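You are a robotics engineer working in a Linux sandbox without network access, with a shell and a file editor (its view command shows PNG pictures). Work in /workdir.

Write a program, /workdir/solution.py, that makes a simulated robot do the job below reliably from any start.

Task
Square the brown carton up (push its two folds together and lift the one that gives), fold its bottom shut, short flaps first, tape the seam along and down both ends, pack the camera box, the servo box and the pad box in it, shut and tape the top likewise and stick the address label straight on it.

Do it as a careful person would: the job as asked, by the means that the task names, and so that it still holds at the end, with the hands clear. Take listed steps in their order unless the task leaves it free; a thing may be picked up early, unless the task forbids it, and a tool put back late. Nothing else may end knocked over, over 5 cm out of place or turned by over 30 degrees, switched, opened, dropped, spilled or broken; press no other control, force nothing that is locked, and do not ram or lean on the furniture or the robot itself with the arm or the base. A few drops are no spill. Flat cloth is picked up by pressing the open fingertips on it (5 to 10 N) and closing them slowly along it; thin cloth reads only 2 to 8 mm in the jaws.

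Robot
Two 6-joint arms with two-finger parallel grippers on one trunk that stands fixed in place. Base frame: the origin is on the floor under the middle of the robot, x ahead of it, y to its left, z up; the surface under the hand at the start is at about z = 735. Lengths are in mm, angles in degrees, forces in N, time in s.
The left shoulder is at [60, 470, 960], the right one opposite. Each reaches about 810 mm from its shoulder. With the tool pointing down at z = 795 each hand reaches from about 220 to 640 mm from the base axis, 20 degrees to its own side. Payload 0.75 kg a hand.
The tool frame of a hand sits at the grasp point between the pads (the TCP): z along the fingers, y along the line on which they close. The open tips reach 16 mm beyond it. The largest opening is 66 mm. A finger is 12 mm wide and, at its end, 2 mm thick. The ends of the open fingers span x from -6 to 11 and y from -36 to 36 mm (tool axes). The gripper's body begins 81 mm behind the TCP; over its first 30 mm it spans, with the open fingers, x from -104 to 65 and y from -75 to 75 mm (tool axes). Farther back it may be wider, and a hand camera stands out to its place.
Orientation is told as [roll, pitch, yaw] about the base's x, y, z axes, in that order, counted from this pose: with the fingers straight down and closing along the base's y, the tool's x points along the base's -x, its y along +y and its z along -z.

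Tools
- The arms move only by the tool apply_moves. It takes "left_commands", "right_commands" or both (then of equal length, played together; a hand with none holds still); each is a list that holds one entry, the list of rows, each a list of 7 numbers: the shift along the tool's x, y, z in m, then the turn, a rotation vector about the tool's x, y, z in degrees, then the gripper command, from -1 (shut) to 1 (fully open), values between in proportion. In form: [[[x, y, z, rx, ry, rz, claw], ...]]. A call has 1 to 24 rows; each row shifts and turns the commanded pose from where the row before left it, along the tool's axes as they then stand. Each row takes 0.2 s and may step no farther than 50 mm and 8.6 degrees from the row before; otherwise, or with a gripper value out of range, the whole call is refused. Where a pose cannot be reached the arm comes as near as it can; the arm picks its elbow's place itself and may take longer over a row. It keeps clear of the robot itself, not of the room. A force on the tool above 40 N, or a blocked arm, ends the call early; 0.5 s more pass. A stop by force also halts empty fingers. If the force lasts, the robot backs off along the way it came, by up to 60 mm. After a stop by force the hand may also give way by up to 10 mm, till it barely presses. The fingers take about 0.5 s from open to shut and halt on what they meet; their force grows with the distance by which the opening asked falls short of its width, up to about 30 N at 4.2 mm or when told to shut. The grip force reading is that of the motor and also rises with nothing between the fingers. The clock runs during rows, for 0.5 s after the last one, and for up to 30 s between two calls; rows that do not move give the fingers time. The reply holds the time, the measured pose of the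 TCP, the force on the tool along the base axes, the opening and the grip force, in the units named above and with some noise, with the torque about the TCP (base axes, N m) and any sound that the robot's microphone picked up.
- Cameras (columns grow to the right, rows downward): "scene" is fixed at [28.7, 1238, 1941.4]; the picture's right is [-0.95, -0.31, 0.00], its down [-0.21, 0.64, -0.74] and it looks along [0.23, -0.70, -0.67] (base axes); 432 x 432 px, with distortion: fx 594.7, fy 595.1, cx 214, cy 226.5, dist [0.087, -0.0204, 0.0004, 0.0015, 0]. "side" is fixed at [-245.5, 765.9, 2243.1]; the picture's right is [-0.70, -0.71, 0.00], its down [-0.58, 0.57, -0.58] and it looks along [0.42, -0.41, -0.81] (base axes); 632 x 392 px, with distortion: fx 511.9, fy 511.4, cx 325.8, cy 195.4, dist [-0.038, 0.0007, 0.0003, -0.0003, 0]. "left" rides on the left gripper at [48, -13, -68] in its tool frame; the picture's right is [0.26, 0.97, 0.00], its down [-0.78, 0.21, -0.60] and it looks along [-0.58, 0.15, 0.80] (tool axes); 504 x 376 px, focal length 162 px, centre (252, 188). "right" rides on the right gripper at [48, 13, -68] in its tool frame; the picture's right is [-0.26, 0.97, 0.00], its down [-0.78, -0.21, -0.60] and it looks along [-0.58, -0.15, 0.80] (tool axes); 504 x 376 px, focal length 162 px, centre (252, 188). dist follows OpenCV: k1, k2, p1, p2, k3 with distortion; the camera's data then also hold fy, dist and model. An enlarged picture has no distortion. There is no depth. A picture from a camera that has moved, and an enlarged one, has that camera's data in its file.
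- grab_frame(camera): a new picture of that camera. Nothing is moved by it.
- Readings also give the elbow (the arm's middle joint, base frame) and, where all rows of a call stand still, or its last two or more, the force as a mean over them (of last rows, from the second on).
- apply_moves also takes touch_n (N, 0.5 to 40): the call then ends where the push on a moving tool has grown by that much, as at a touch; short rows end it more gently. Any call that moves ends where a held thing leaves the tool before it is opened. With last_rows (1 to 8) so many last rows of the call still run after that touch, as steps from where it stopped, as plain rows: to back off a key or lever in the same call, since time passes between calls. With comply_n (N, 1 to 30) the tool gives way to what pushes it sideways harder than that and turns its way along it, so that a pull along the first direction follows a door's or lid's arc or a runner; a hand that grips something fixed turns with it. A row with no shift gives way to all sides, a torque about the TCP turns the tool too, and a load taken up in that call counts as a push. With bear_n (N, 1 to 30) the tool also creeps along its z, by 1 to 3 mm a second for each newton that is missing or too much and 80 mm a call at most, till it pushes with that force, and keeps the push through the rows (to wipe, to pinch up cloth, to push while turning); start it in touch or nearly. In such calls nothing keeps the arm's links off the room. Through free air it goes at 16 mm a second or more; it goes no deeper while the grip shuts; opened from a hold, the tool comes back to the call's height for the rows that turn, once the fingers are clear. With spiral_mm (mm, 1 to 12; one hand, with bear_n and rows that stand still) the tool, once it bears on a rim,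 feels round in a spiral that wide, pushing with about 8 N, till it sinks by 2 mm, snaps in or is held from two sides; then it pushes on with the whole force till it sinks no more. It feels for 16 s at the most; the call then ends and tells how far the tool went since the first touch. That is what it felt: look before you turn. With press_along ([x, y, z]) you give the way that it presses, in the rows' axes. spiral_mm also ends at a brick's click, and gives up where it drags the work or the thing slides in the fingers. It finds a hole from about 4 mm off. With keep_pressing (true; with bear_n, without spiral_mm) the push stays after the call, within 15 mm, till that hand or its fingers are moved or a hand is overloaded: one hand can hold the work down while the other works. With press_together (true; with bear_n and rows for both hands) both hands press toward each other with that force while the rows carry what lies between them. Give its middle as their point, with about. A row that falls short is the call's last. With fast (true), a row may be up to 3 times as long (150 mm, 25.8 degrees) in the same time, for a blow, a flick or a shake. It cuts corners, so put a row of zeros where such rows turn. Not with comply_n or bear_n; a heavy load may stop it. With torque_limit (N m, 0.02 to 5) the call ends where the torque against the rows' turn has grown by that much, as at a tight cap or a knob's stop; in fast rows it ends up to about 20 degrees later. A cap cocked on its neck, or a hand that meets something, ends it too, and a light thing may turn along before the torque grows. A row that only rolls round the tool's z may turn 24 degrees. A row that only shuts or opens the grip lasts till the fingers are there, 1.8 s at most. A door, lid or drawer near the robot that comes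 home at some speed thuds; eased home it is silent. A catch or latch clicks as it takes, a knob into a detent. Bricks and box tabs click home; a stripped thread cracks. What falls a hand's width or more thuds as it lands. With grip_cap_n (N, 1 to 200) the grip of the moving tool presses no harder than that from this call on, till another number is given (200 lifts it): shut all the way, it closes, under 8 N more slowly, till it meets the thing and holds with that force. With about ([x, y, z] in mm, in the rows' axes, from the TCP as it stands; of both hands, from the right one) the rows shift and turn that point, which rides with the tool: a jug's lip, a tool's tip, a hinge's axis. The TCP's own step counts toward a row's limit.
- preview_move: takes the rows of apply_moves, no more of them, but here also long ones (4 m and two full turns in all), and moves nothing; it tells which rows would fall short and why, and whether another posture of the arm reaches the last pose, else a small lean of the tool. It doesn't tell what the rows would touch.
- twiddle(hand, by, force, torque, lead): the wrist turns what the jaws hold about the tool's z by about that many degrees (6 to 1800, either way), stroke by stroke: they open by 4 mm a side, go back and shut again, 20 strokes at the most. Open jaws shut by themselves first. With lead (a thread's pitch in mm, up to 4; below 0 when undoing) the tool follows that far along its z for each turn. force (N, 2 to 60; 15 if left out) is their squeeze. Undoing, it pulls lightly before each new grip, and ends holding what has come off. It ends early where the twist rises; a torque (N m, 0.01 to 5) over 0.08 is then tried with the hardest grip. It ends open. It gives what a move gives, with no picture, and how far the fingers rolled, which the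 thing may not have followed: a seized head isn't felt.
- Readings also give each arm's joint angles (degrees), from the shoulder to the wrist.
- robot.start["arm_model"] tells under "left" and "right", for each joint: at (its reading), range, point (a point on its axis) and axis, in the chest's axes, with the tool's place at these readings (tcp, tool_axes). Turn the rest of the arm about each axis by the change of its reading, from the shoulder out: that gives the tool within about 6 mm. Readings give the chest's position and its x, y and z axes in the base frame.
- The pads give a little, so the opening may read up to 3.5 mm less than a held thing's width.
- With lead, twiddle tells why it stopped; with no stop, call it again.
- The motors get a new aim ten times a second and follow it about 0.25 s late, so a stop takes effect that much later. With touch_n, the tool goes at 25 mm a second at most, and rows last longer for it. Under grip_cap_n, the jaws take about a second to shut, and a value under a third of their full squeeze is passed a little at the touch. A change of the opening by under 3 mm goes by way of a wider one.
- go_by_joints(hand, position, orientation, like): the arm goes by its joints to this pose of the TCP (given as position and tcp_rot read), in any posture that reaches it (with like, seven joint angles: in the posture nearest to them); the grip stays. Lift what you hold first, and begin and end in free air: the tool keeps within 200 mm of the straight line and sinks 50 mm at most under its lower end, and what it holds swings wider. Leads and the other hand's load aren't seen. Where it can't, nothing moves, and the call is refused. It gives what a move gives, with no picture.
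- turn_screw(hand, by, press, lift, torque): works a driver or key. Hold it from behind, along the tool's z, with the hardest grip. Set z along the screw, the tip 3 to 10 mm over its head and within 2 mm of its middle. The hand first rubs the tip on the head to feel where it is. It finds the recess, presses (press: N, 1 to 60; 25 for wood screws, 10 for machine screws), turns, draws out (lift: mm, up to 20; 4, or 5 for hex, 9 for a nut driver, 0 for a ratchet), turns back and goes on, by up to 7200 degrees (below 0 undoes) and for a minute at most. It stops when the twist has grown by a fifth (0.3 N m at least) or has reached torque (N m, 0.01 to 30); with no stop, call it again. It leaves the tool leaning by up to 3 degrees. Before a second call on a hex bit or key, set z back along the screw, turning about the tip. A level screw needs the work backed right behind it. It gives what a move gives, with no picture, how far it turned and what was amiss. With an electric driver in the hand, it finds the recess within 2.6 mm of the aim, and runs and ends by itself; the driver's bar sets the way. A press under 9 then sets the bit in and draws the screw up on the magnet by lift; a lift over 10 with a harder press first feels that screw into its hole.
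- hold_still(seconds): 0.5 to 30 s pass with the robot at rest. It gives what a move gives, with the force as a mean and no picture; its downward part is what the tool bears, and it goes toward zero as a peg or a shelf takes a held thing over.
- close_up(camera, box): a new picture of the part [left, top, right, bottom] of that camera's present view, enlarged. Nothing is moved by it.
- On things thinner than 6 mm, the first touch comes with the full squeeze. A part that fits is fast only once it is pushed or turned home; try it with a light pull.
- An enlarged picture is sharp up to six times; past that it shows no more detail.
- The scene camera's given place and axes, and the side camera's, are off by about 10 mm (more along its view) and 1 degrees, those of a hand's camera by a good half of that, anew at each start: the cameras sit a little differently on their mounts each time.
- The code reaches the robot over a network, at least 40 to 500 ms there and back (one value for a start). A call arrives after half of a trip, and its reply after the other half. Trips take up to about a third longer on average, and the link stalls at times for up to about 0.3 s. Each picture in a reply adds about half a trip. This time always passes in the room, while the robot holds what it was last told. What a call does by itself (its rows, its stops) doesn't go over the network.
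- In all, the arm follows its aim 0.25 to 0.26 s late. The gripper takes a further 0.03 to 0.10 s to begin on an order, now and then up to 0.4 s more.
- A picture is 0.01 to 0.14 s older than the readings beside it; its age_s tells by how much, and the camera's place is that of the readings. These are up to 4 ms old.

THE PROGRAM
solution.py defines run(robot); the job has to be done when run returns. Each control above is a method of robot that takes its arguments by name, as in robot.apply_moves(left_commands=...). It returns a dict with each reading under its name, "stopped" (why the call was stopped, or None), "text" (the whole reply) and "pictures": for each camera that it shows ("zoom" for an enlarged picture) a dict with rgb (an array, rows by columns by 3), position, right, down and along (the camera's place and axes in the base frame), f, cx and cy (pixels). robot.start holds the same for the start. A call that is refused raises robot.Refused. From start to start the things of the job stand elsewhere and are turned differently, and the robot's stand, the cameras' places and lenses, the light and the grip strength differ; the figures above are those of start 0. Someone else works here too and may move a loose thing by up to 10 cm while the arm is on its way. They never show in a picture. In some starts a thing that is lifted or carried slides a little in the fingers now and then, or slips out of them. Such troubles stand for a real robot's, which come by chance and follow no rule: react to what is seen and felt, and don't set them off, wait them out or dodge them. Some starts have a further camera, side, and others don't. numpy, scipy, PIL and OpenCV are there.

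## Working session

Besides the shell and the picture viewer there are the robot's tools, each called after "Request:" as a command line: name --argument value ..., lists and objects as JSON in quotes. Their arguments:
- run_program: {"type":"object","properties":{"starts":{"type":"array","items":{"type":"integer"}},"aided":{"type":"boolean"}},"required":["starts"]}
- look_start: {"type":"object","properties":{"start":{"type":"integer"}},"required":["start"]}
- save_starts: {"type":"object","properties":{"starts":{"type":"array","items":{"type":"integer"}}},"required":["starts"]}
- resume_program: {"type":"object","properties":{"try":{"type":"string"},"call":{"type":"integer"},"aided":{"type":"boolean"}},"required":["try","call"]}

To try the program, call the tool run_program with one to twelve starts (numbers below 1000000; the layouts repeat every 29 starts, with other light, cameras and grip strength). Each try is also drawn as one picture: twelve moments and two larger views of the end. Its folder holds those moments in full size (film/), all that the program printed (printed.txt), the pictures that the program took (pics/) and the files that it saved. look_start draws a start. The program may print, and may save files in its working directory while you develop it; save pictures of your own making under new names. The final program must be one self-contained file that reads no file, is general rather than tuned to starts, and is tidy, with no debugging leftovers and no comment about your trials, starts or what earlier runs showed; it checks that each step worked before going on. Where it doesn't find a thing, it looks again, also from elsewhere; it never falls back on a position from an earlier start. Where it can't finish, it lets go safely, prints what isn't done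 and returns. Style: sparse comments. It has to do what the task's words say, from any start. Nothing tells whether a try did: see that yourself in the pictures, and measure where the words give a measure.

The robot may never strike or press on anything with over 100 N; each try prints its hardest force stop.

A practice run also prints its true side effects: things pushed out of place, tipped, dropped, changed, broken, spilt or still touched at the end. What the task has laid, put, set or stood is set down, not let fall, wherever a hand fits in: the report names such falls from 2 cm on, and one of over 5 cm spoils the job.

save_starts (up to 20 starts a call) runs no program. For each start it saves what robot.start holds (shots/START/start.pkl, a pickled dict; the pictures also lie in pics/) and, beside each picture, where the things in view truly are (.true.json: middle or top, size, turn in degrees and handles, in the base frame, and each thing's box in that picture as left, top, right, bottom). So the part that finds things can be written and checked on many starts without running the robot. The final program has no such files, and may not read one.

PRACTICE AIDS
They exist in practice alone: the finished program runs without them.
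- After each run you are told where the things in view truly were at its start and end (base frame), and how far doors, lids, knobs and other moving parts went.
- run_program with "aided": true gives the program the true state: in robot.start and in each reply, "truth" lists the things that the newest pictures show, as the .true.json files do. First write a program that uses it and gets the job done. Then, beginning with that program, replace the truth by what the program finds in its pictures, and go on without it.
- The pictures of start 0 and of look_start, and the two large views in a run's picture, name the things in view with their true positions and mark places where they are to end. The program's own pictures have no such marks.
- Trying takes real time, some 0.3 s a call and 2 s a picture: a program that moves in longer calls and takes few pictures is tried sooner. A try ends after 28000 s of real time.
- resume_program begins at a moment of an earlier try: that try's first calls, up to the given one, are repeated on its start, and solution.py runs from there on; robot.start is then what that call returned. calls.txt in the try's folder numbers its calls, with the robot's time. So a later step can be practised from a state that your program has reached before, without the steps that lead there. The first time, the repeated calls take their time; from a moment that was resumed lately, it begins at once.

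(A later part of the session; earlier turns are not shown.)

```bash
cd /workdir && cat dev/src/d_poses.py dev/src/e_plan.py
```

```text
# ---------------------------------------------------------------- the bench

class Kind(NamedTuple):
    """A loose thing: the parts it is known by, its bulk, the height of its origin and the hand on its side."""
    parts: list
    bulk: list
    z: float
    look: Look
    yaws: range
    hand: str


def box_kind(name, size):
    parts = [upright(block(*size, 5), 0, 0, 0)]
    return Kind(parts, parts, TABLE + size[2] / 2, BOX_LOOKS[name], range(0, 180, 12), LEFT)


FLAT = placed(lying_carton((0, 0, 0, 2)), np.eye(3), -TABLE * EZ)
KINDS = {'carton': Kind(FLAT, [upright(block(377, 253, 12, 25), 75, 0, 6)], TABLE, FLAT_LOOK, range(-176, 0, 8), LEFT),
         'tape gun': Kind(GUN_RED, GUN_BODY, GUN_HEIGHT, GUN_LOOK, range(-180, 180, 10), RIGHT),
         'label': Kind(LABEL, FEEDER, LABEL_HEIGHT, LABEL_LOOK, range(-90, 90, 10), RIGHT),
         **{name: box_kind(name, size) for name, size in BOXES.items()}}


def put(parts, frame):
    return placed(parts, frame.R, frame.at())


class Bench:
    """The room that things take up. Till it is mapped, the table counts as full."""

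    def __init__(self):
        self.field, self.edge = None, None
        self.bulk = {'robot': STAND,
                     'unknown': [upright(block(800, 1500, 90, 100), 600, 0, 780),
                                 upright(block(400, 1500, 300, 100), 790, 0, 880)]}

    def map(self, views):
        """Where no view shows the table and no known thing lies, something stands that rises away from its foot."""
        del self.bulk['unknown']
        table = GRID + TABLE * EZ
        votes = sum(blue(view.colours(table)) * (1 if view.camera in SIDE else 2) for view in views)
        profile = np.median(votes[:, np.abs(GRID[0, :, 1]) < 450], axis=1)
        self.edge = GRID[(profile > .35 * profile.max()).argmax(), 0, 0]
        taken = (votes < 2) & (self.gap(table + 15 * EZ) > 25) & (GRID[..., 0] > self.edge + 20)
        taken = ndimage.binary_opening(taken, iterations=2, border_value=1)
        height = taken * np.minimum(25 + 2 * CELL * ndimage.distance_transform_edt(taken), 280)
        self.field = ndimage.distance_transform_edt(height[::2, ::2, None] <= np.arange(0, 400, 2 * CELL), 2 * CELL)

    def gap(self, points, *ignored):
        gaps = distance([part for name, parts in self.bulk.items() if name not in ignored for part in parts], points)
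        if self.field is None:
            return gaps
        cells = np.moveaxis(points - GRID[0, 0] - TABLE * EZ, -1, 0) / (2 * CELL)
        return np.minimum(gaps, ndimage.map_coordinates(self.field, cells, order=1, mode='nearest') - CELL)


# ---------------------------------------------------------------- poses

def resting(hand):
    return Pose(hand, vec(330, 320 * SIDE[hand], 1040), aim(vec(.05, -.76 * SIDE[hand], -.65), -EX))


def lookout(hand, x=340, y=340):
    return Pose(hand, vec(x, y * SIDE[hand], 1020), aim(leaning(EX, 15), -EX))


def inspecting(rim):
    """The right hand where it sees the carton's top and far end."""
    p = rim.at(215, -150, 130)
    return Pose(RIGHT, p, aim(rim.at(80, 0, -40) - p, -EX))


def calibration_postures(hand, target, gap):
    """Postures of wide variety that look at the target, each followed by the one nearest to it."""
    random, found = np.random.default_rng(0), []
    while len(found) < 12:
        p = vec(random.uniform(280, 520), target[1] + SIDE[hand] * random.uniform(-120, 380), random.uniform(880, 1030))
        z = unit(target - p + vec(*random.normal(0, 50, 2), 0))
        pose = Pose(hand, p, aim(z, level(random.uniform(0, 360))))
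        q = postures(pose)[int(random.random() < .3)]
        if z[2] < -.35 and min(headroom(q), abs(q[4]) - 4, q[2] - 20) > 10 and gap(hand_points(pose)).min() > 25:
            found.append(q)
    ordered = [postures(lookout(hand))[0]]
    while found:
        ordered.append(found.pop(int(np.argmin([norm(q - ordered[-1]) for q in found]))))
    return ordered[1:]


def pressing(hand, point, force=0, jaw=0):
    """Fingertips on a level surface, the hand leaning toward its shoulder."""
    away = level(heading(point - shoulder(hand)))
    R = within_reach(fingertip(hand, point, aim(leaning(away, 10), -away)), limit=575).R
    return fingertip(hand, point, R, EZ, jaw, force)


def dragging(flat, up, force=0):
    return [pressing(hand, flat.at(along, 0, top + up), force) for hand, along, top in ((LEFT, -60, 9), (RIGHT, 190, 12.5))]


def stopping(flat, hand, angle, inward=0):
    """The fingertip that keeps the carton from sliding; it climbs as the wall next to it rises."""
    share = np.clip((angle - 40) / 45, 0, 1)
    R = aim(leaning(flat.e, 25 + 18 * share), -flat.w * SIDE[hand])
    along, up = 30 * share * level(angle)[:2]
    return fingertip(hand, flat.at(inward - LONG / 2 + along, 0, .5 + up), R, EZ)


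def bracing(flat, hand, angle, force=0, off=0):
    """The fingertip low on the wall that leans over the open tube."""
    radial, normal = flat.e * cos(angle) + EZ * sin(angle), EZ * cos(angle) - flat.e * sin(angle)
    R = aim(leaning(flat.e, np.interp(angle, (35, 80), (25, 44))), -flat.w * SIDE[hand])
    return fingertip(hand, flat.at(-LONG / 2, 0, CARD) + 23 * radial + (CARD + off) * normal, R, normal, 0, force)


def lifting(flat, hand, angle, off=0):
    """The fingertip under the wall that ends in the fold that gives."""
    radial, normal = flat.e * cos(angle) + EZ * sin(angle), flat.e * sin(angle) - EZ * cos(angle)
    R = aim(leaning(-flat.e, 30 + 35 * np.clip((angle - 45) / 90, 0, 1)), flat.e)
    return fingertip(hand, flat.at(LONG / 2 + 5, 0, CARD) + 140 * radial + (CARD + off) * normal, R, normal)


def straddling(flat, hand, slant, angle, force=0, off=0):
    """The fingertips on either side of the tube's upper corner, pressing down along its wall."""
    radial, outward = (flat.e * cos(a) + EZ * sin(a) for a in (angle, angle / 2))
    off += (CARD - 12 * cos(angle / 2)) / sin(angle / 2)
    point = flat.at(LONG / 2, 0, CARD) + SHORT * radial + off * outward
    back = flat.w * SIDE[hand]
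    return fingertip(hand, point, aim(-outward - slant * back, back), jaw=24)._replace(push=-force * radial)


def shearing(flat, hand, angle, up, force=0):
    """The fingertips on the wall that lies on top, where they do not tip the tube."""
    point = flat.at(SHORT * cos(angle) + 55, 0, 2 * CARD + SHORT * sin(angle) + up)
    return fingertip(hand, point, aim(leaning(flat.e, 30), -flat.w * SIDE[hand]), EZ, 0, force)


def clamping(middle, roll, gap, force=0):
    """Both open hands against the short walls, rolled about the carton's length."""
    poses = []
    for hand in SIDE:
        inward = middle.e * SIDE[hand]
        R = turn(roll * middle.e) @ aim(leaning(inward, 63), EZ * SIDE[hand])
        poses.append(fingertip(hand, middle.at() - (LONG / 2 + CARD + gap) * inward, R, -inward, 66, force))
    return poses


def tucking(rim, hand, inside, up, lean=12):
    """The fingertips at the short flap on the hand's side, so far inside of its hinge and above it."""
    inward = rim.e * SIDE[hand]
    point = rim.at(0, -8 * (rim.z == RIM_UPRIGHT), up - CARD) - (END - inside) * inward
    return within_reach(fingertip(hand, point, aim(leaning(inward, lean), -rim.w)), rim.e, 590)


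def on_long_flap(rim, hand, R, angle, radius, face):
    """A fingertip on the outer (1) or inner (-1) face of the long flap on the hand's side."""
    inward = -rim.w * SIDE[hand]
    radial, normal = inward * sin(angle) + EZ * cos(angle), face * (EZ * sin(angle) - inward * cos(angle))
    return fingertip(hand, rim.at() - FLANK * inward + radius * radial + 2 * normal, R, normal)


def folding(rim, angle, radius=55):
    return [on_long_flap(rim, LEFT, aim(leaning(level(rim.yaw - 40), 50), -EZ), angle, radius, 1),
            on_long_flap(rim, RIGHT, aim(leaning(level(rim.yaw + 70), 30), EZ), angle, radius, 1)]


def spreading(rim, angle, radius=52):
    axes = {hand: aim(leaning(-rim.w * SIDE[hand], 10), level(rim.yaw + x)) for hand, x in ((LEFT, -90), (RIGHT, 105))}
    return [within_reach(on_long_flap(rim, hand, R, angle, radius, -1)) for hand, R in axes.items()]


def pinching(rim, up, jaw):
    """The left hand at the top edge of the upright long flap on its side."""
    return Pose(LEFT, rim.at(-60, FLANK, 56.5 + up), aim(leaning(rim.e, 50), -EZ), jaw)


def flipping(middle, roll, tilt, gap, force=0):
    """The left fingertips as a pivot on one long wall, the open right hand turning the other."""
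    w, reach = middle.w, SHORT / 2 + CARD + gap
    pivot = aim(leaning(level(middle.yaw - 65), 54), -middle.e)
    crank = turn((roll + 20) * w) @ aim(leaning(w, 90 - tilt), EZ)
    return [fingertip(LEFT, middle.at(0, reach), pivot, w, 0, force),
            fingertip(RIGHT, middle.at(0, -reach), crank, -w, 66, force)]


def on_top(rim, along, across, up):
    return rim.at(along, across, CARD / 2 + up)


def holding(rim, up, force=0):
    """The open left hand on both long flaps."""
    return fingertip(LEFT, on_top(rim, -45, 0, up), aim(leaning(level(rim.yaw - 10), 27), -EZ), EZ, 66, force)


def steadying(rim, up, force=0):
    """The left fingertips on the top, beside the tape."""
    return dabbing(rim, 28, 48, up, force)


class Grip(NamedTuple):
    """A held thing's axes and origin in the tool's frame."""
    R: np.ndarray
    p: np.ndarray

    def pose(self, hand, R, origin, jaw=None):
        """The hand's pose that gives the thing these axes and this origin."""
        tool = R @ self.R.T
        return Pose(hand, origin - tool @ self.p, tool, jaw)

    def slid(self, x, z, pitch, twist=0):
        R = turn(vec(0, pitch, twist))
        return Grip(R @ self.R, R @ self.p + vec(x, 0, z))


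GUN_GRIPPED = Grip(GUN_IN_HAND, -GUN_IN_HAND @ GUN_GRIP)
GUN_WEIGHT = 4.2
FAR_END, NEAR_END = (145, -50, -30), (-125, -50, 56)
WRIST_OVER = vec(25, -5, 105, -25, 10, -20)


def sag(grip):
    """How far the gun's nose has tilted down in the fingers."""
    return heading(grip.R[::2, 0])


def laying_down(rest, grip, share, up=0):
    """The upright hand, with the gun's nose on the table and a share of its sag about the fingertips still left."""
    back = turn(sag(grip) * EY)
    true = Grip(back @ grip.R, back @ (grip.p - TIP) + TIP)
    nose, down = true.p + true.R @ GUN_NOSE - TIP, true.pose(RIGHT, rest.R, rest.at(up=up))
    return down.moved(down.R @ (nose - turn(-share * max(sag(grip), 0) * EY) @ nose))


def rolling(rim, grip, along, up, lean, push=ZERO, twist=0):
    """The gun upright with its roller's axis at a place over the seam; twist makes up for the pads' give."""
    ahead = rim.e * sin(lean) - EZ * cos(lean)
    R = np.c_[ahead, np.cross(ahead, rim.w), -rim.w]
    pose = grip.pose(RIGHT, R, on_top(rim, along, 0, up) - R @ GUN_ROLLER)
    return pose._replace(R=turn(-twist * rim.w) @ pose.R, push=push)


def carried_points(pose, grip, parts):
    return edge_points(placed(placed(parts, *grip), pose.R, pose.p))


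# Along and across the carton, and the hand's lean away from the nearer wall.
SEATS = {'camera box': (31, 10, 0), 'servo box': (-30, -36.5, 10), 'pad box': (-30, 41.5, -10)}
FLOOR = TABLE + 2 * CARD


def box_grips(name, height):
    lean = turn(SEATS[name][2] * EY)
    tools = [lean @ DOWN @ turn(roll * EZ) for roll in (0, 180)]
    return [Grip(tool.T, -tool.T @ vec(0, 0, height / 2 + 1)) for tool in tools]


def packing(rim, name, grip, height):
    """From over the carton's side down to the box's seat."""
    along, across, _ = SEATS[name]
    seat = FLOOR + height / 2 + .5 - rim.z
    places = (-15, 120, 105), (-10, 0, 95), (.4 * along, .6 * across, seat + 62), (along, across, seat + 46), (along, across, seat)
    return [within_reach(grip.pose(LEFT, turn((rim.yaw + 90) * EZ), rim.at(*place)), limit=594) for place in places]


LABEL_SEAT = 0, -32
# The fingertips' way from the label's seat: along, up, lean and opening.
LAYING = ((-22, 130), (-22, 80), (-25, 55), (-34, 37, 55), (-37, 24, 52), (-38, 18, 50), (-38, 17, 50, 10),
          (-60, 18, 50), (-72, 24, 50), (-72, 80, 50))


def label_seat(rim):
    return rim.shifted(*LABEL_SEAT)._replace(z=rim.z + CARD / 2)


def label_pinch(label, roll, along, up, lean=58, jaw=None):
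    """The right hand at the near edge of a label, its jaws above and below it."""
    R = aim(leaning(label.e, lean) * cos(40) + label.w * sin(40), label.w) @ turn(roll * EZ)
    return fingertip(RIGHT, label.at(along, 0, up), R, jaw=jaw)


def peeling(label, roll):
    """To the label's edge and away with it; near the robot's stand, the hand comes in more steeply."""
    lean = max((58, 46, 36, 28), key=lambda a: min(4, distance(STAND, hand_points(label_pinch(label, roll, -62, 0, a))).min()))
    places = (-75, 70, lean, 24), (-62, 0, lean), (-40, 0, lean), (-60, 12, lean), (-80, 60, lean), (-80, 130)
    return [label_pinch(label, roll, *at) for at in places]


def dabbing(rim, along, across, up, force=0):
    point = on_top(rim, along, across, up)
    R = within_reach(fingertip(LEFT, point, aim(leaning(level(rim.yaw - 60), 34), -EZ)), limit=580).R
    return fingertip(LEFT, point, R, EZ, 0, force)


# ---------------------------------------------------------------- planning

def lack(value, wanted):
    return np.maximum(wanted - value, 0)


def overreach(poses, limit=588):
    return max(lack(limit, norm(wrist_reach(pose))) for pose in poses)


DRIFT = 9  # how far sliding and folding push the carton to the left


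def gripping(gun, up=0):
    return GUN_GRIPPED.pose(RIGHT, gun.R, gun.at(up=up), 40)


def overload(*poses):
    """By how many N m the right shoulder, holding the gun, passes what it lifts with ease."""
    loads = []
    for pose in poses:
        q = postures(pose)[0]
        p, R, axes, pivots = chain(RIGHT, q)
        loads.append(6.3 * levers(RIGHT, q)[1] + torques(axes, pivots, p + 60 * R[:, 0], -GUN_WEIGHT * EZ)[1])
    return lack(10.15, max(loads))


def gun_rests(bench, gun, shifts, turns):
    """Places for the gun near a given one, their costs, and the points that gun and hand take up at each."""
    rests, costs, points = [], [], []
    for far, way, yaw in [(0, 0, 0), *product(shifts, range(-150, -29, 30), turns)]:
        rest = Frame(*(gun.at() + far * level(way))[:2], gun.yaw + yaw, gun.z)
        rests.append(rest)
        points.append(np.vstack([hand_points(gripping(rest)), edge_points(put(GUN_BODY, rest))]))
        crowding = lack(bench.gap(points[-1], 'carton', 'tape gun', *BOXES).min(), 8) + lack(rest.x, bench.edge + 40)
        costs.append((far > 0) * (4 + .1 * far + .1 * abs(yaw) + 3 * crowding))
    return rests, np.array(costs), np.array(points)


def plan_station(bench, gun):
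    """Where the carton is to stand for taping and packing, and where the gun is to rest beside it."""
    rests, costs, points = gun_rests(bench, gun, (20, 36, 60, 85), (0, -10, 10))
    costs += [50 * overload(gripping(rest)) for rest in rests]
    envelope, plans = [upright(block(LONG + 2 * CARD, SHORT + 2 * CARD, 220, 100), 0, 0, -70)], []
    for x, y, slant in product(range(385, 446, 10), range(-70, 21, 10), (-4, -1, 2)):
        high = Frame(x, y, heading(vec(x, y, 0) - shoulder(RIGHT)) - 90 + slant, RIM_BOTTOM_UP)
        low = high._replace(z=RIM_UPRIGHT)
        near_end, far_end = rolling(low, GUN_GRIPPED, *NEAR_END), rolling(low, GUN_GRIPPED, *FAR_END)
        swept = np.vstack([carried_points(far_end, GUN_GRIPPED, GUN_BODY), hand_points(far_end)])
        beside = costs + 2 * lack(distance(put(envelope, high), points).min(1), 15)
        cost = (50 * overload(near_end, far_end) + .25 * overreach([Pose(LEFT, low.at(31, 10, -60), DOWN)], 594)
                + 2 * lack(x, bench.edge + 72) + lack(bench.gap(swept, 'carton', 'tape gun', *BOXES).min(), 15)
                + .01 * abs(x - 400) + .1 * abs(slant))
        plans.append((cost + beside.min(), high.shifted(0, -DRIFT), rests[beside.argmin()]))
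    return min(plans)[1:]


def plan_return(bench, home):
    """Where the gun can be left beside the finished carton, as near as may be to where it lay at first."""
    rests, costs, points = gun_rests(bench, home, (18, 28, 38), (0, -10, 10, 20))
    return rests[np.argmin(costs + 3 * lack(distance(bench.bulk['carton'], points).min(1), 15))]


def squaring_poses(flat):
    middle = flat._replace(z=TABLE + CARD + SHORT / 2)
    return ([stopping(flat, LEFT, 25, -15), bracing(flat, LEFT, 92), lifting(flat, RIGHT, 3).moved(32 * flat.e)]
            + [lifting(flat, RIGHT, angle) for angle in (3, 90)] + [straddling(flat, RIGHT, 0, 92)] + clamping(middle, 36, 0))


def flat_sweep(flat, goal):
    """The room for sliding the flat carton to a goal and for the wall that leans out as it is squared."""
    leaning_wall = put([upright(block(50, 253, 20, 25), -135, 0, 40)], goal)
    return [part for t in (0, .33, .67, 1) for part in put(KINDS['carton'].bulk, flat.toward(goal, t))] + leaning_wall


def plan_flat(bench, flat):
    """Where the flat carton can be squared; its present place, if that will do."""
    boxes, plans = [part for name in BOXES for part in bench.bulk[name]], []
    for goal in [flat] + [Frame(*place) for place in product(range(370, 471, 20), range(30, 241, 15), (-90, -80))]:
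        poses = squaring_poses(goal)
        outline = edge_points(flat_sweep(flat, goal)[1:])
        hands = np.vstack([hand_points(pose) for pose in poses])
        cost = (overreach(poses, 585) + lack(goal.x, bench.edge + 95) + 2 * lack(10, abs(goal.yaw + 84))
                + lack(bench.gap(outline, 'carton', 'robot', *BOXES).min(), 12)
                + lack(bench.gap(hands, 'carton', *BOXES).min(), 12)
                + .15 * lack(distance(boxes, np.vstack([outline, hands])).min(), 15)
                + 3 * (goal != flat) + .02 * norm(goal.at() - flat.at()))
        plans.append((cost, goal))
    return min(plans)[1]


def plan_box(bench, name, place, station, keep_out):
    """The nearest place for a box that is out of the way, in easy reach and can be slid to."""
    solid = bench.bulk[name][0][0]
    radius, outline = norm(solid.half[:2]), edge_points(put([upright(solid, 0, 0, 0)], place))[::4] - place.at()
    shifts = np.array([ZERO] + [far * level(way) for far, way in product(range(25, 201, 15), range(0, 360, 12))])
    goals = place.at() + shifts
    reach = norm((goals - shoulder(LEFT))[:, :2], axis=1)
    room = [bench.gap((place.at() + t * shifts)[:, None] + outline, name).min(1) for t in (0, .25, .5, .75, 1)]
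    cost = (lack(580, reach) + lack(reach, 250) + lack(goals[:, 0], bench.edge + radius)
            + lack(norm((goals - station.at())[:, :2], axis=1), 235)
            + 3 * lack(np.min(room[1:], 0), min(8, room[0][0])))
    if keep_out:
        cost += lack(distance(keep_out, goals[:, None] + outline).min(1), 12)
    cost[1:] += 4 + .04 * norm(shifts[1:], axis=1) + .4 * lack(room[-1][1:], 30) + .3 * lack(555, reach[1:])
    return Frame(*goals[cost.argmin()][:2], place.yaw, place.z)
```

```bash
cd /workdir && cat dev/src/a_geometry.py dev/src/c_motion.py
```

```text
"""Makes up a carton, packs three boxes in it, tapes it shut and labels it. Units: mm, degrees, N."""
import re
from contextlib import suppress
from itertools import product
from typing import Callable, NamedTuple

import cv2
import numpy as np
from scipy import ndimage
from scipy.spatial.transform import Rotation

LEFT, RIGHT = 'left', 'right'
SIDE = {LEFT: 1, RIGHT: -1}
OTHER = {LEFT: RIGHT, RIGHT: LEFT}
EX, EY, EZ = np.eye(3)
ZERO = np.zeros(3)
TABLE = 735.0
norm = np.linalg.norm


class Trouble(Exception):
    """A step did not go as planned."""


class Refusal(Trouble):
    """The robot turned a call down, and nothing moved."""


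# ---------------------------------------------------------------- geometry

def vec(*values):
    return np.array(values, float)


def unit(v):
    return v / norm(v)


def sin(angle):
    return np.sin(np.radians(angle))


def cos(angle):
    return np.cos(np.radians(angle))


def level(heading):
    return vec(cos(heading), sin(heading), 0)


def heading(v):
    return np.degrees(np.arctan2(v[1], v[0]))


def wrap(angle, period=360):
    return (angle + period / 2) % period - period / 2


def turn(rotation_vector):
    return cv2.Rodrigues(np.radians(rotation_vector))[0]


def turn_between(R0, R1):
    return np.degrees(Rotation.from_matrix(R0.T @ R1).as_rotvec())


def leaning(direction, angle):
    """Straight down, swung toward a level direction."""
    return direction * sin(angle) - EZ * cos(angle)


def aim(z, x):
    y = unit(np.cross(z, x))
    return np.c_[np.cross(y, unit(z)), y, unit(z)]


class Frame(NamedTuple):
    """A level frame with the axes e (along) and w (across, to the left of e)."""
    x: float
    y: float
    yaw: float
    z: float = TABLE

    @property
    def e(self):
        return level(self.yaw)

    @property
    def w(self):
        return level(self.yaw + 90)

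    @property
    def R(self):
        return turn(self.yaw * EZ)

    def at(self, along=0, across=0, up=0):
        return vec(self.x, self.y, self.z + up) + along * self.e + across * self.w

    def shifted(self, along, across=0, yaw=0):
        return Frame(*self.at(along, across)[:2], self.yaw + yaw, self.z)

    def toward(self, other, share):
        return Frame(*(vec(*self) + share * (vec(*other) - vec(*self))))

    def near(self, other, mm, degrees):
        return np.hypot(self.x - other.x, self.y - other.y) < mm and abs(wrap(self.yaw - other.yaw, 180)) < degrees


class Pose(NamedTuple):
    """Where a hand is to be, its opening (None keeps it) and the force that it is to exert."""
    hand: str
    p: np.ndarray
    R: np.ndarray
    jaw: float = None
    push: np.ndarray = ZERO

    def moved(self, shift):
        return self._replace(p=self.p + shift, push=ZERO)

    def opened(self, jaw):
        return self._replace(jaw=jaw)


TIP = vec(2.5, 0, 16)


def fingertip(hand, point, R, normal=ZERO, jaw=0, force=0):
    """The pose whose fingertips touch a surface with this outward normal."""
    stand_off = 5.1 * abs(normal @ R[:, 0]) + 2 * abs(normal @ R[:, 1])
    return Pose(hand, point + stand_off * normal - R @ TIP, R, jaw, -force * normal)


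# ---------------------------------------------------------------- kinematics

UPPER_ARM, FOREARM, HAND = vec(59.55, 0, 300), 300.0, 200.0
LOWEST, HIGHEST = vec(-175, -104, 2, -175, -105, -175), vec(175, 70, 178, 175, 126, 175)
FLANGE = np.array([EZ, EY, -EX])
DOWN = np.diag([-1.0, 1.0, -1.0])


def shoulder(hand):
    return vec(60, 470 * SIDE[hand], 960)


def chain(hand, q):
    """The tool's place and axes, and the axis and a pivot of each joint."""
    mirror = -SIDE[hand]
    R1 = turn(mirror * q[0] * EZ)
    R3 = R1 @ turn((q[1] + q[2] - 90) * EY)
    R4 = R3 @ turn(mirror * q[3] * EX)
    R6 = R4 @ turn(q[4] * EY) @ turn(mirror * q[5] * EX)
    base = shoulder(hand)
    elbow = base + R1 @ turn(q[1] * EY) @ UPPER_ARM
    wrist = elbow + FOREARM * R3[:, 0]
    axes = np.array([mirror * EZ, R1[:, 1], R1[:, 1], mirror * R3[:, 0], R4[:, 1], mirror * R6[:, 0]])
    return wrist + HAND * R6[:, 0], R6 @ FLANGE, axes, np.array([base, base, elbow, wrist, wrist, wrist])


def forward(hand, q):
    return Pose(hand, *chain(hand, q)[:2])


def wrist_reach(pose):
    return pose.p - HAND * pose.R[:, 2] - shoulder(pose.hand)


def postures(pose):
    """Both sets of joint angles that give a pose; out of reach, the arm is stretched toward it."""
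    mirror, reach, upper = -SIDE[pose.hand], wrist_reach(pose), norm(UPPER_ARM)
    out, yaw = norm(reach[:2]), heading(reach)
    corner = (upper ** 2 + reach @ reach - FOREARM ** 2) / (2 * upper * norm(reach))
    lean = heading((reach[2], out)) - np.degrees(np.arccos(np.clip(corner, -1, 1)))
    slope = lean + wrap(heading((reach[2] - upper * cos(lean), out - upper * sin(lean))) - lean)
    lift = lean - heading(UPPER_ARM[::-2])
    M = (turn(yaw * EZ) @ turn((slope - 90) * EY)).T @ pose.R @ FLANGE.T
    twist, bend, roll = heading((-M[2, 0], M[1, 0])), np.degrees(np.arccos(np.clip(M[0, 0], -1, 1))), heading(M[0, :0:-1])
    return [vec(mirror * yaw, lift, slope - lift, mirror * wrap(twist + flip), sign * bend, mirror * wrap(roll + flip))
            for flip, sign in ((0, 1), (180, -1))]


def inverse(pose, near):
    options = postures(pose)
    for q in options:
        q[3:] = near[3:] + wrap(q[3:] - near[3:])
    return min(options, key=lambda q: np.abs(q - near).sum())


def headroom(q):
    return min((q - LOWEST).min(), (HIGHEST - q).min())


def easiest_posture(path):
    """How far a path of poses keeps from joint limits and singularities, and the posture to begin it in."""
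    steps = [path[0]]
    for a, b in zip(path, path[1:]):
        swing = turn_between(a.R, b.R)
        count = int(max(norm(b.p - a.p) / 60, norm(swing) / 15)) + 1
        steps += [Pose(a.hand, a.p + t * (b.p - a.p), a.R @ turn(t * swing)) for t in np.arange(1, count + 1) / count]
    rated = []
    for first in postures(path[0]):
        q, ease = first, 40
        for pose in steps:
            q = inverse(pose, q)
            ease = min(ease, headroom(q), abs(q[4]) - 5, (600 - norm(wrist_reach(pose))) / 2)
        rated.append((ease, first))
    return max(rated, key=lambda r: r[0])


def easiest(options, legs):
    """The first option that leaves the arms enough freedom, or else the most; legs gives its poses for one or both."""
    return max(options, key=lambda option: min(18, *(easiest_posture(path)[0] for path in zip(*legs(option)))))


def within_reach(pose, axis=None, limit=588):
    """Leans the hand about its fingertips, if need be about a given axis, till the arm reaches it."""
    tip = pose.p + pose.R @ TIP
    for _ in range(45):
        reach = wrist_reach(pose)
        if norm(reach) < limit:
            break
        about = np.cross(pose.R[:, 2], reach)
        R = turn(unit(about) if axis is None else np.sign(about @ axis) * axis) @ pose.R
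        pose = pose._replace(p=tip - R @ TIP, R=R)
    return pose


def torques(axes, pivots, point, force):
    return (axes * np.cross(point - pivots, force)).sum(1) / 1000


def levers(hand, q):
    """The joint torques of a unit weight each at the elbow, the wrist and the gripper."""
    p, R, axes, pivots = chain(hand, q)
    masses = (pivots[2], 2), (pivots[3], 3), (p - R @ vec(10, 0, 100), 6)
    return sum(torques(axes, pivots, point, -EZ) * (np.arange(6) < joints) for point, joints in masses)


# ---------------------------------------------------------------- motion

GIVE = vec(.35, .28, .12, .8, .3, 4)  # degrees per N m
DETOURS = (12, 0), (25, 0), (12, 25), (25, 25), (25, 50), (40, 50)


def claw(opening):
    return float(np.clip(opening / 33 - 1, -1, 1))


def between(q0, q1, step):
    count = int(np.abs(q1 - q0).max() / step) + 1
    return [q0 + t * (q1 - q0) for t in np.arange(1, count + 1) / count]


class Arm:
    """Turns true joint angles into commands that allow for the joints' offsets, sag and friction."""

    def __init__(self, hand, rig):
        self.hand, self.rig = hand, rig
        self.jaw, self.weight, self.contact = 66, 0, TIP
        self.way = np.zeros(6)

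    def restart(self, q, command):
        self.q, self.command, self.trim, self.push = q, command, np.zeros(6), ZERO

    @property
    def goal(self):
        return forward(self.hand, self.q)._replace(jaw=self.jaw, push=self.push)

    def solve(self, pose, near):
        q = inverse(pose, near)
        if headroom(q) < 0 or norm(forward(self.hand, q).p - pose.p) > 2:
            raise Trouble(f'the {self.hand} hand cannot reach {pose.p.round()}')
        return q

    def corrected(self):
        p, R, axes, pivots = chain(self.hand, self.q)
        own, load = levers(self.hand, self.q), torques(axes, pivots, p + 60 * R[:, 0], -self.weight * EZ)
        sag = own * vec(0, 1.05, .5, 5, 3, 0) + vec(.04, .2, .1, 0, -.08, .1) + GIVE * load
        friction = vec(.22, .4 + .75 * abs(own[1]) + .13 * abs(load[1]), .5, .22, .32, .3)
        lead = GIVE * torques(axes, pivots, p + R @ self.contact, self.push)
        q = self.q - self.rig[self.hand][6:] - sag + friction * self.way + self.trim + lead
        return np.clip(q, LOWEST + .3, HIGHEST - .3)

    def row(self, q, jaw, push):
        self.way = np.clip(self.way + (q - self.q) / .15, -1, 1)
        self.trim *= np.exp(-np.abs(q - self.q) / 10)
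        self.q, self.jaw, self.push = q, jaw, push
        was, to = self.command, forward(self.hand, self.corrected())
        shift, swing = was.R.T @ (to.p - was.p), turn_between(was.R, to.R)
        shift, swing = shift / max(1, norm(shift) / 49.5), swing / max(1, norm(swing) / 8.55)
        self.command = Pose(self.hand, was.p + was.R @ shift, was.R @ turn(swing))
        return [*(shift / 1000).tolist(), *swing.tolist(), claw(jaw)]


class Body:
    """The robot's arms and cameras."""

    def __init__(self, robot):
        self.robot, self.reply, self.heard = robot, robot.start, []
        pictures = robot.start['pictures']
        self.rig = Rig(dict.fromkeys([*SIDE, *pictures]))
        self.fixed = [View(self.rig, camera, pictures[camera]) for camera in pictures if camera not in SIDE]
        self.arms = {hand: Arm(hand, self.rig) for hand in SIDE}
        self.restart()

    def call(self, control, **arguments):
        try:
            reply = getattr(self.robot, control)(**arguments)
        except self.robot.Refused as refusal:
            raise Refusal(str(refusal))
        self.reply = {**self.reply, **reply}
        for sounds in re.findall(r'heard: (.*)', reply['text']):
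            self.heard += re.findall(r'\w+', sounds)
        return reply

    def reading(self, hand):
        R = Rotation.from_euler('xyz', self.reply[hand + '_tcp_rot'], degrees=True).as_matrix() @ DOWN
        return Pose(hand, vec(*self.reply[hand + '_position']), R)

    def read_joints(self, hand):
        return inverse(self.reading(hand), np.delete(vec(*self.reply[hand + '_joint angles']), 2))

    def joints(self, hand):
        return self.read_joints(hand) + self.rig[hand][6:]

    def pose(self, hand):
        return forward(hand, self.joints(hand))

    def opening(self, hand):
        return self.reply[hand + '_opening']

    def restart(self):
        for hand, arm in self.arms.items():
            arm.restart(self.joints(hand), self.reading(hand))

    def check(self, hands):
        if self.reply['stopped']:
            self.restart()
            raise Trouble(self.reply['stopped'])
        for hand in hands:
            if norm(self.pose(hand).p - self.arms[hand].goal.p) > 35:
                raise Trouble(f'the {hand} hand is held back')

    def send(self, tracks):
        for i in range(0, max(map(len, tracks.values())), 24):
            self.call('apply_moves', **{hand + '_commands': [[self.arms[hand].row(*step) for step in track[i:i + 24]]]
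                                        for hand, track in tracks.items()})
            self.check(tracks)

    def go(self, *legs, speed=150):
        """Moves in straight lines; a leg is one pose, or a list of one for each hand."""
        legs = [[leg] if isinstance(leg, Pose) else leg for leg in legs]
        now = {pose.hand: self.arms[pose.hand].goal for leg in legs for pose in leg}
        joints, tracks = {hand: self.arms[hand].q for hand in now}, {hand: [] for hand in now}
        for leg in legs:
            to = {**now, **{pose.hand: pose.opened(now[pose.hand].jaw) if pose.jaw is None else pose for pose in leg}}
            swing = {hand: turn_between(now[hand].R, to[hand].R) for hand in now}
            count = 1 + int(max(max(norm(to[hand].p - was.p) / (.2 * speed), norm(swing[hand]) / min(7, speed / 12),
                                    norm(to[hand].push - was.push) / 4) for hand, was in now.items()))
            for t in np.arange(1, count + 1) / count:
                poses = [Pose(hand, was.p + t * (to[hand].p - was.p), was.R @ turn(t * swing[hand])) for hand, was in now.items()]
                solved = {pose.hand: self.arms[pose.hand].solve(pose, joints[pose.hand]) for pose in poses}
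                rows = 1 + int(max(np.abs(solved[hand] - joints[hand]).max() for hand in now) / 10)
                for (hand, was), k in product(now.items(), np.arange(1, rows + 1) / rows):
                    push = was.push + t * (to[hand].push - was.push)
                    tracks[hand].append((joints[hand] + k * (solved[hand] - joints[hand]), to[hand].jaw, push))
                joints = solved
            now = to
        self.send(tracks)

    def swing(self, hand, *stops):
        """Moves by the joints through postures, smoothly enough for a load."""
        track = [self.arms[hand].q]
        for q in stops:
            poses = [forward(hand, track[-1] + t * (q - track[-1])) for t in np.linspace(0, 1, 9)]
            rows = 8 * max(max(norm(a.p - b.p) / 40, norm(turn_between(a.R, b.R)) / 7.5) for a, b in zip(poses, poses[1:]))
            track += between(track[-1], q, min(10, np.abs(q - track[-1]).max() / (rows + 1) + .01))
        self.send({hand: [(q, self.arms[hand].jaw, ZERO) for q in track[1:]]})

    def jump(self, hand, q):
        arm = self.arms[hand]
        was = dict(vars(arm))
        arm.way = np.sign(q - self.joints(hand))
        arm.restart(q, None)
        like = arm.corrected()
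        arm.command = forward(hand, like)
        angles = Rotation.from_matrix(arm.command.R @ DOWN).as_euler('xyz', degrees=True)
        try:
            self.call('go_by_joints', hand=hand, position=arm.command.p.tolist(), orientation=angles.tolist(),
                      like=np.insert(like, 2, 0).tolist())
        except Refusal:
            vars(arm).update(was)
            return False
        self.check([hand])
        return True

    def travel(self, hand, goal, gap):
        """Moves the empty hand to a posture, by a detour where the direct way passes too near to things."""
        arm, other = self.arms[hand], self.arms[OTHER[hand]].goal
        start, other_hand = arm.q, placed(GRIPPER, other.R, other.p)

        def room(joints):
            points = np.vstack([hand_points(forward(hand, q).opened(arm.jaw)) for q in joints])
            return min(gap(points).min(), distance(other_hand, points).min() - 15, points[:, 2].min() - TABLE)

        routes = [[goal]] + [[q - vec(out, lift, 0, 0, 0, 0) for q in (start, goal)] + [goal] for lift, out in DETOURS]
        wanted, rated = min(30, .8 * room([start, goal]) - 2), []
        for route in routes:
            rated.append((room([q for a, b in zip([start] + route, route) for q in between(a, b, 4)]), route))
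            if rated[-1][0] >= wanted:
                break
        for stop in max(rated, key=lambda r: r[0])[1]:
            there = np.abs(stop - arm.q).max() < .5
            for stride in 100, 360, 40:
                there = there or all(self.jump(hand, q) for q in between(arm.q, stop, stride))
            if not there:
                self.swing(hand, stop)

    def trim(self, *hands):
        """Lets the next moves make up for what the free hands now lack of their goals."""
        for hand in hands:
            self.arms[hand].trim += .9 * (self.arms[hand].q - self.joints(hand))

    def jaws(self, hand, opening):
        arm = self.arms[hand]
        self.send({hand: [(arm.q, opening, arm.push)] * 4})
        return self.opening(hand)

    def wait(self, seconds):
        self.call('hold_still', seconds=seconds)

    def view(self, hand):
        picture = self.call('grab_frame', camera=hand)['pictures'][hand]
        return View(self.rig, hand, picture, self.read_joints(hand))

    def look(self, point, radius, hands=SIDE):
        """Views from the hands, and of the place from each fixed camera that has it in its picture."""
        views = [self.view(hand) for hand in hands]
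        for wide in self.fixed:
            wide.place(np.zeros(6))
            pixel, depth = wide.project(point)
            low, high = (np.clip(pixel + k * radius * wide.focal / depth, 0, wide.size) for k in (-1, 1))
            if (high - low).min() > 30:
                zoom = self.call('close_up', camera=wide.camera, box=[int(v) for v in (*low, *high)])
                views.append(View(self.rig, wide.camera, zoom['pictures']['zoom']))
        return views
```

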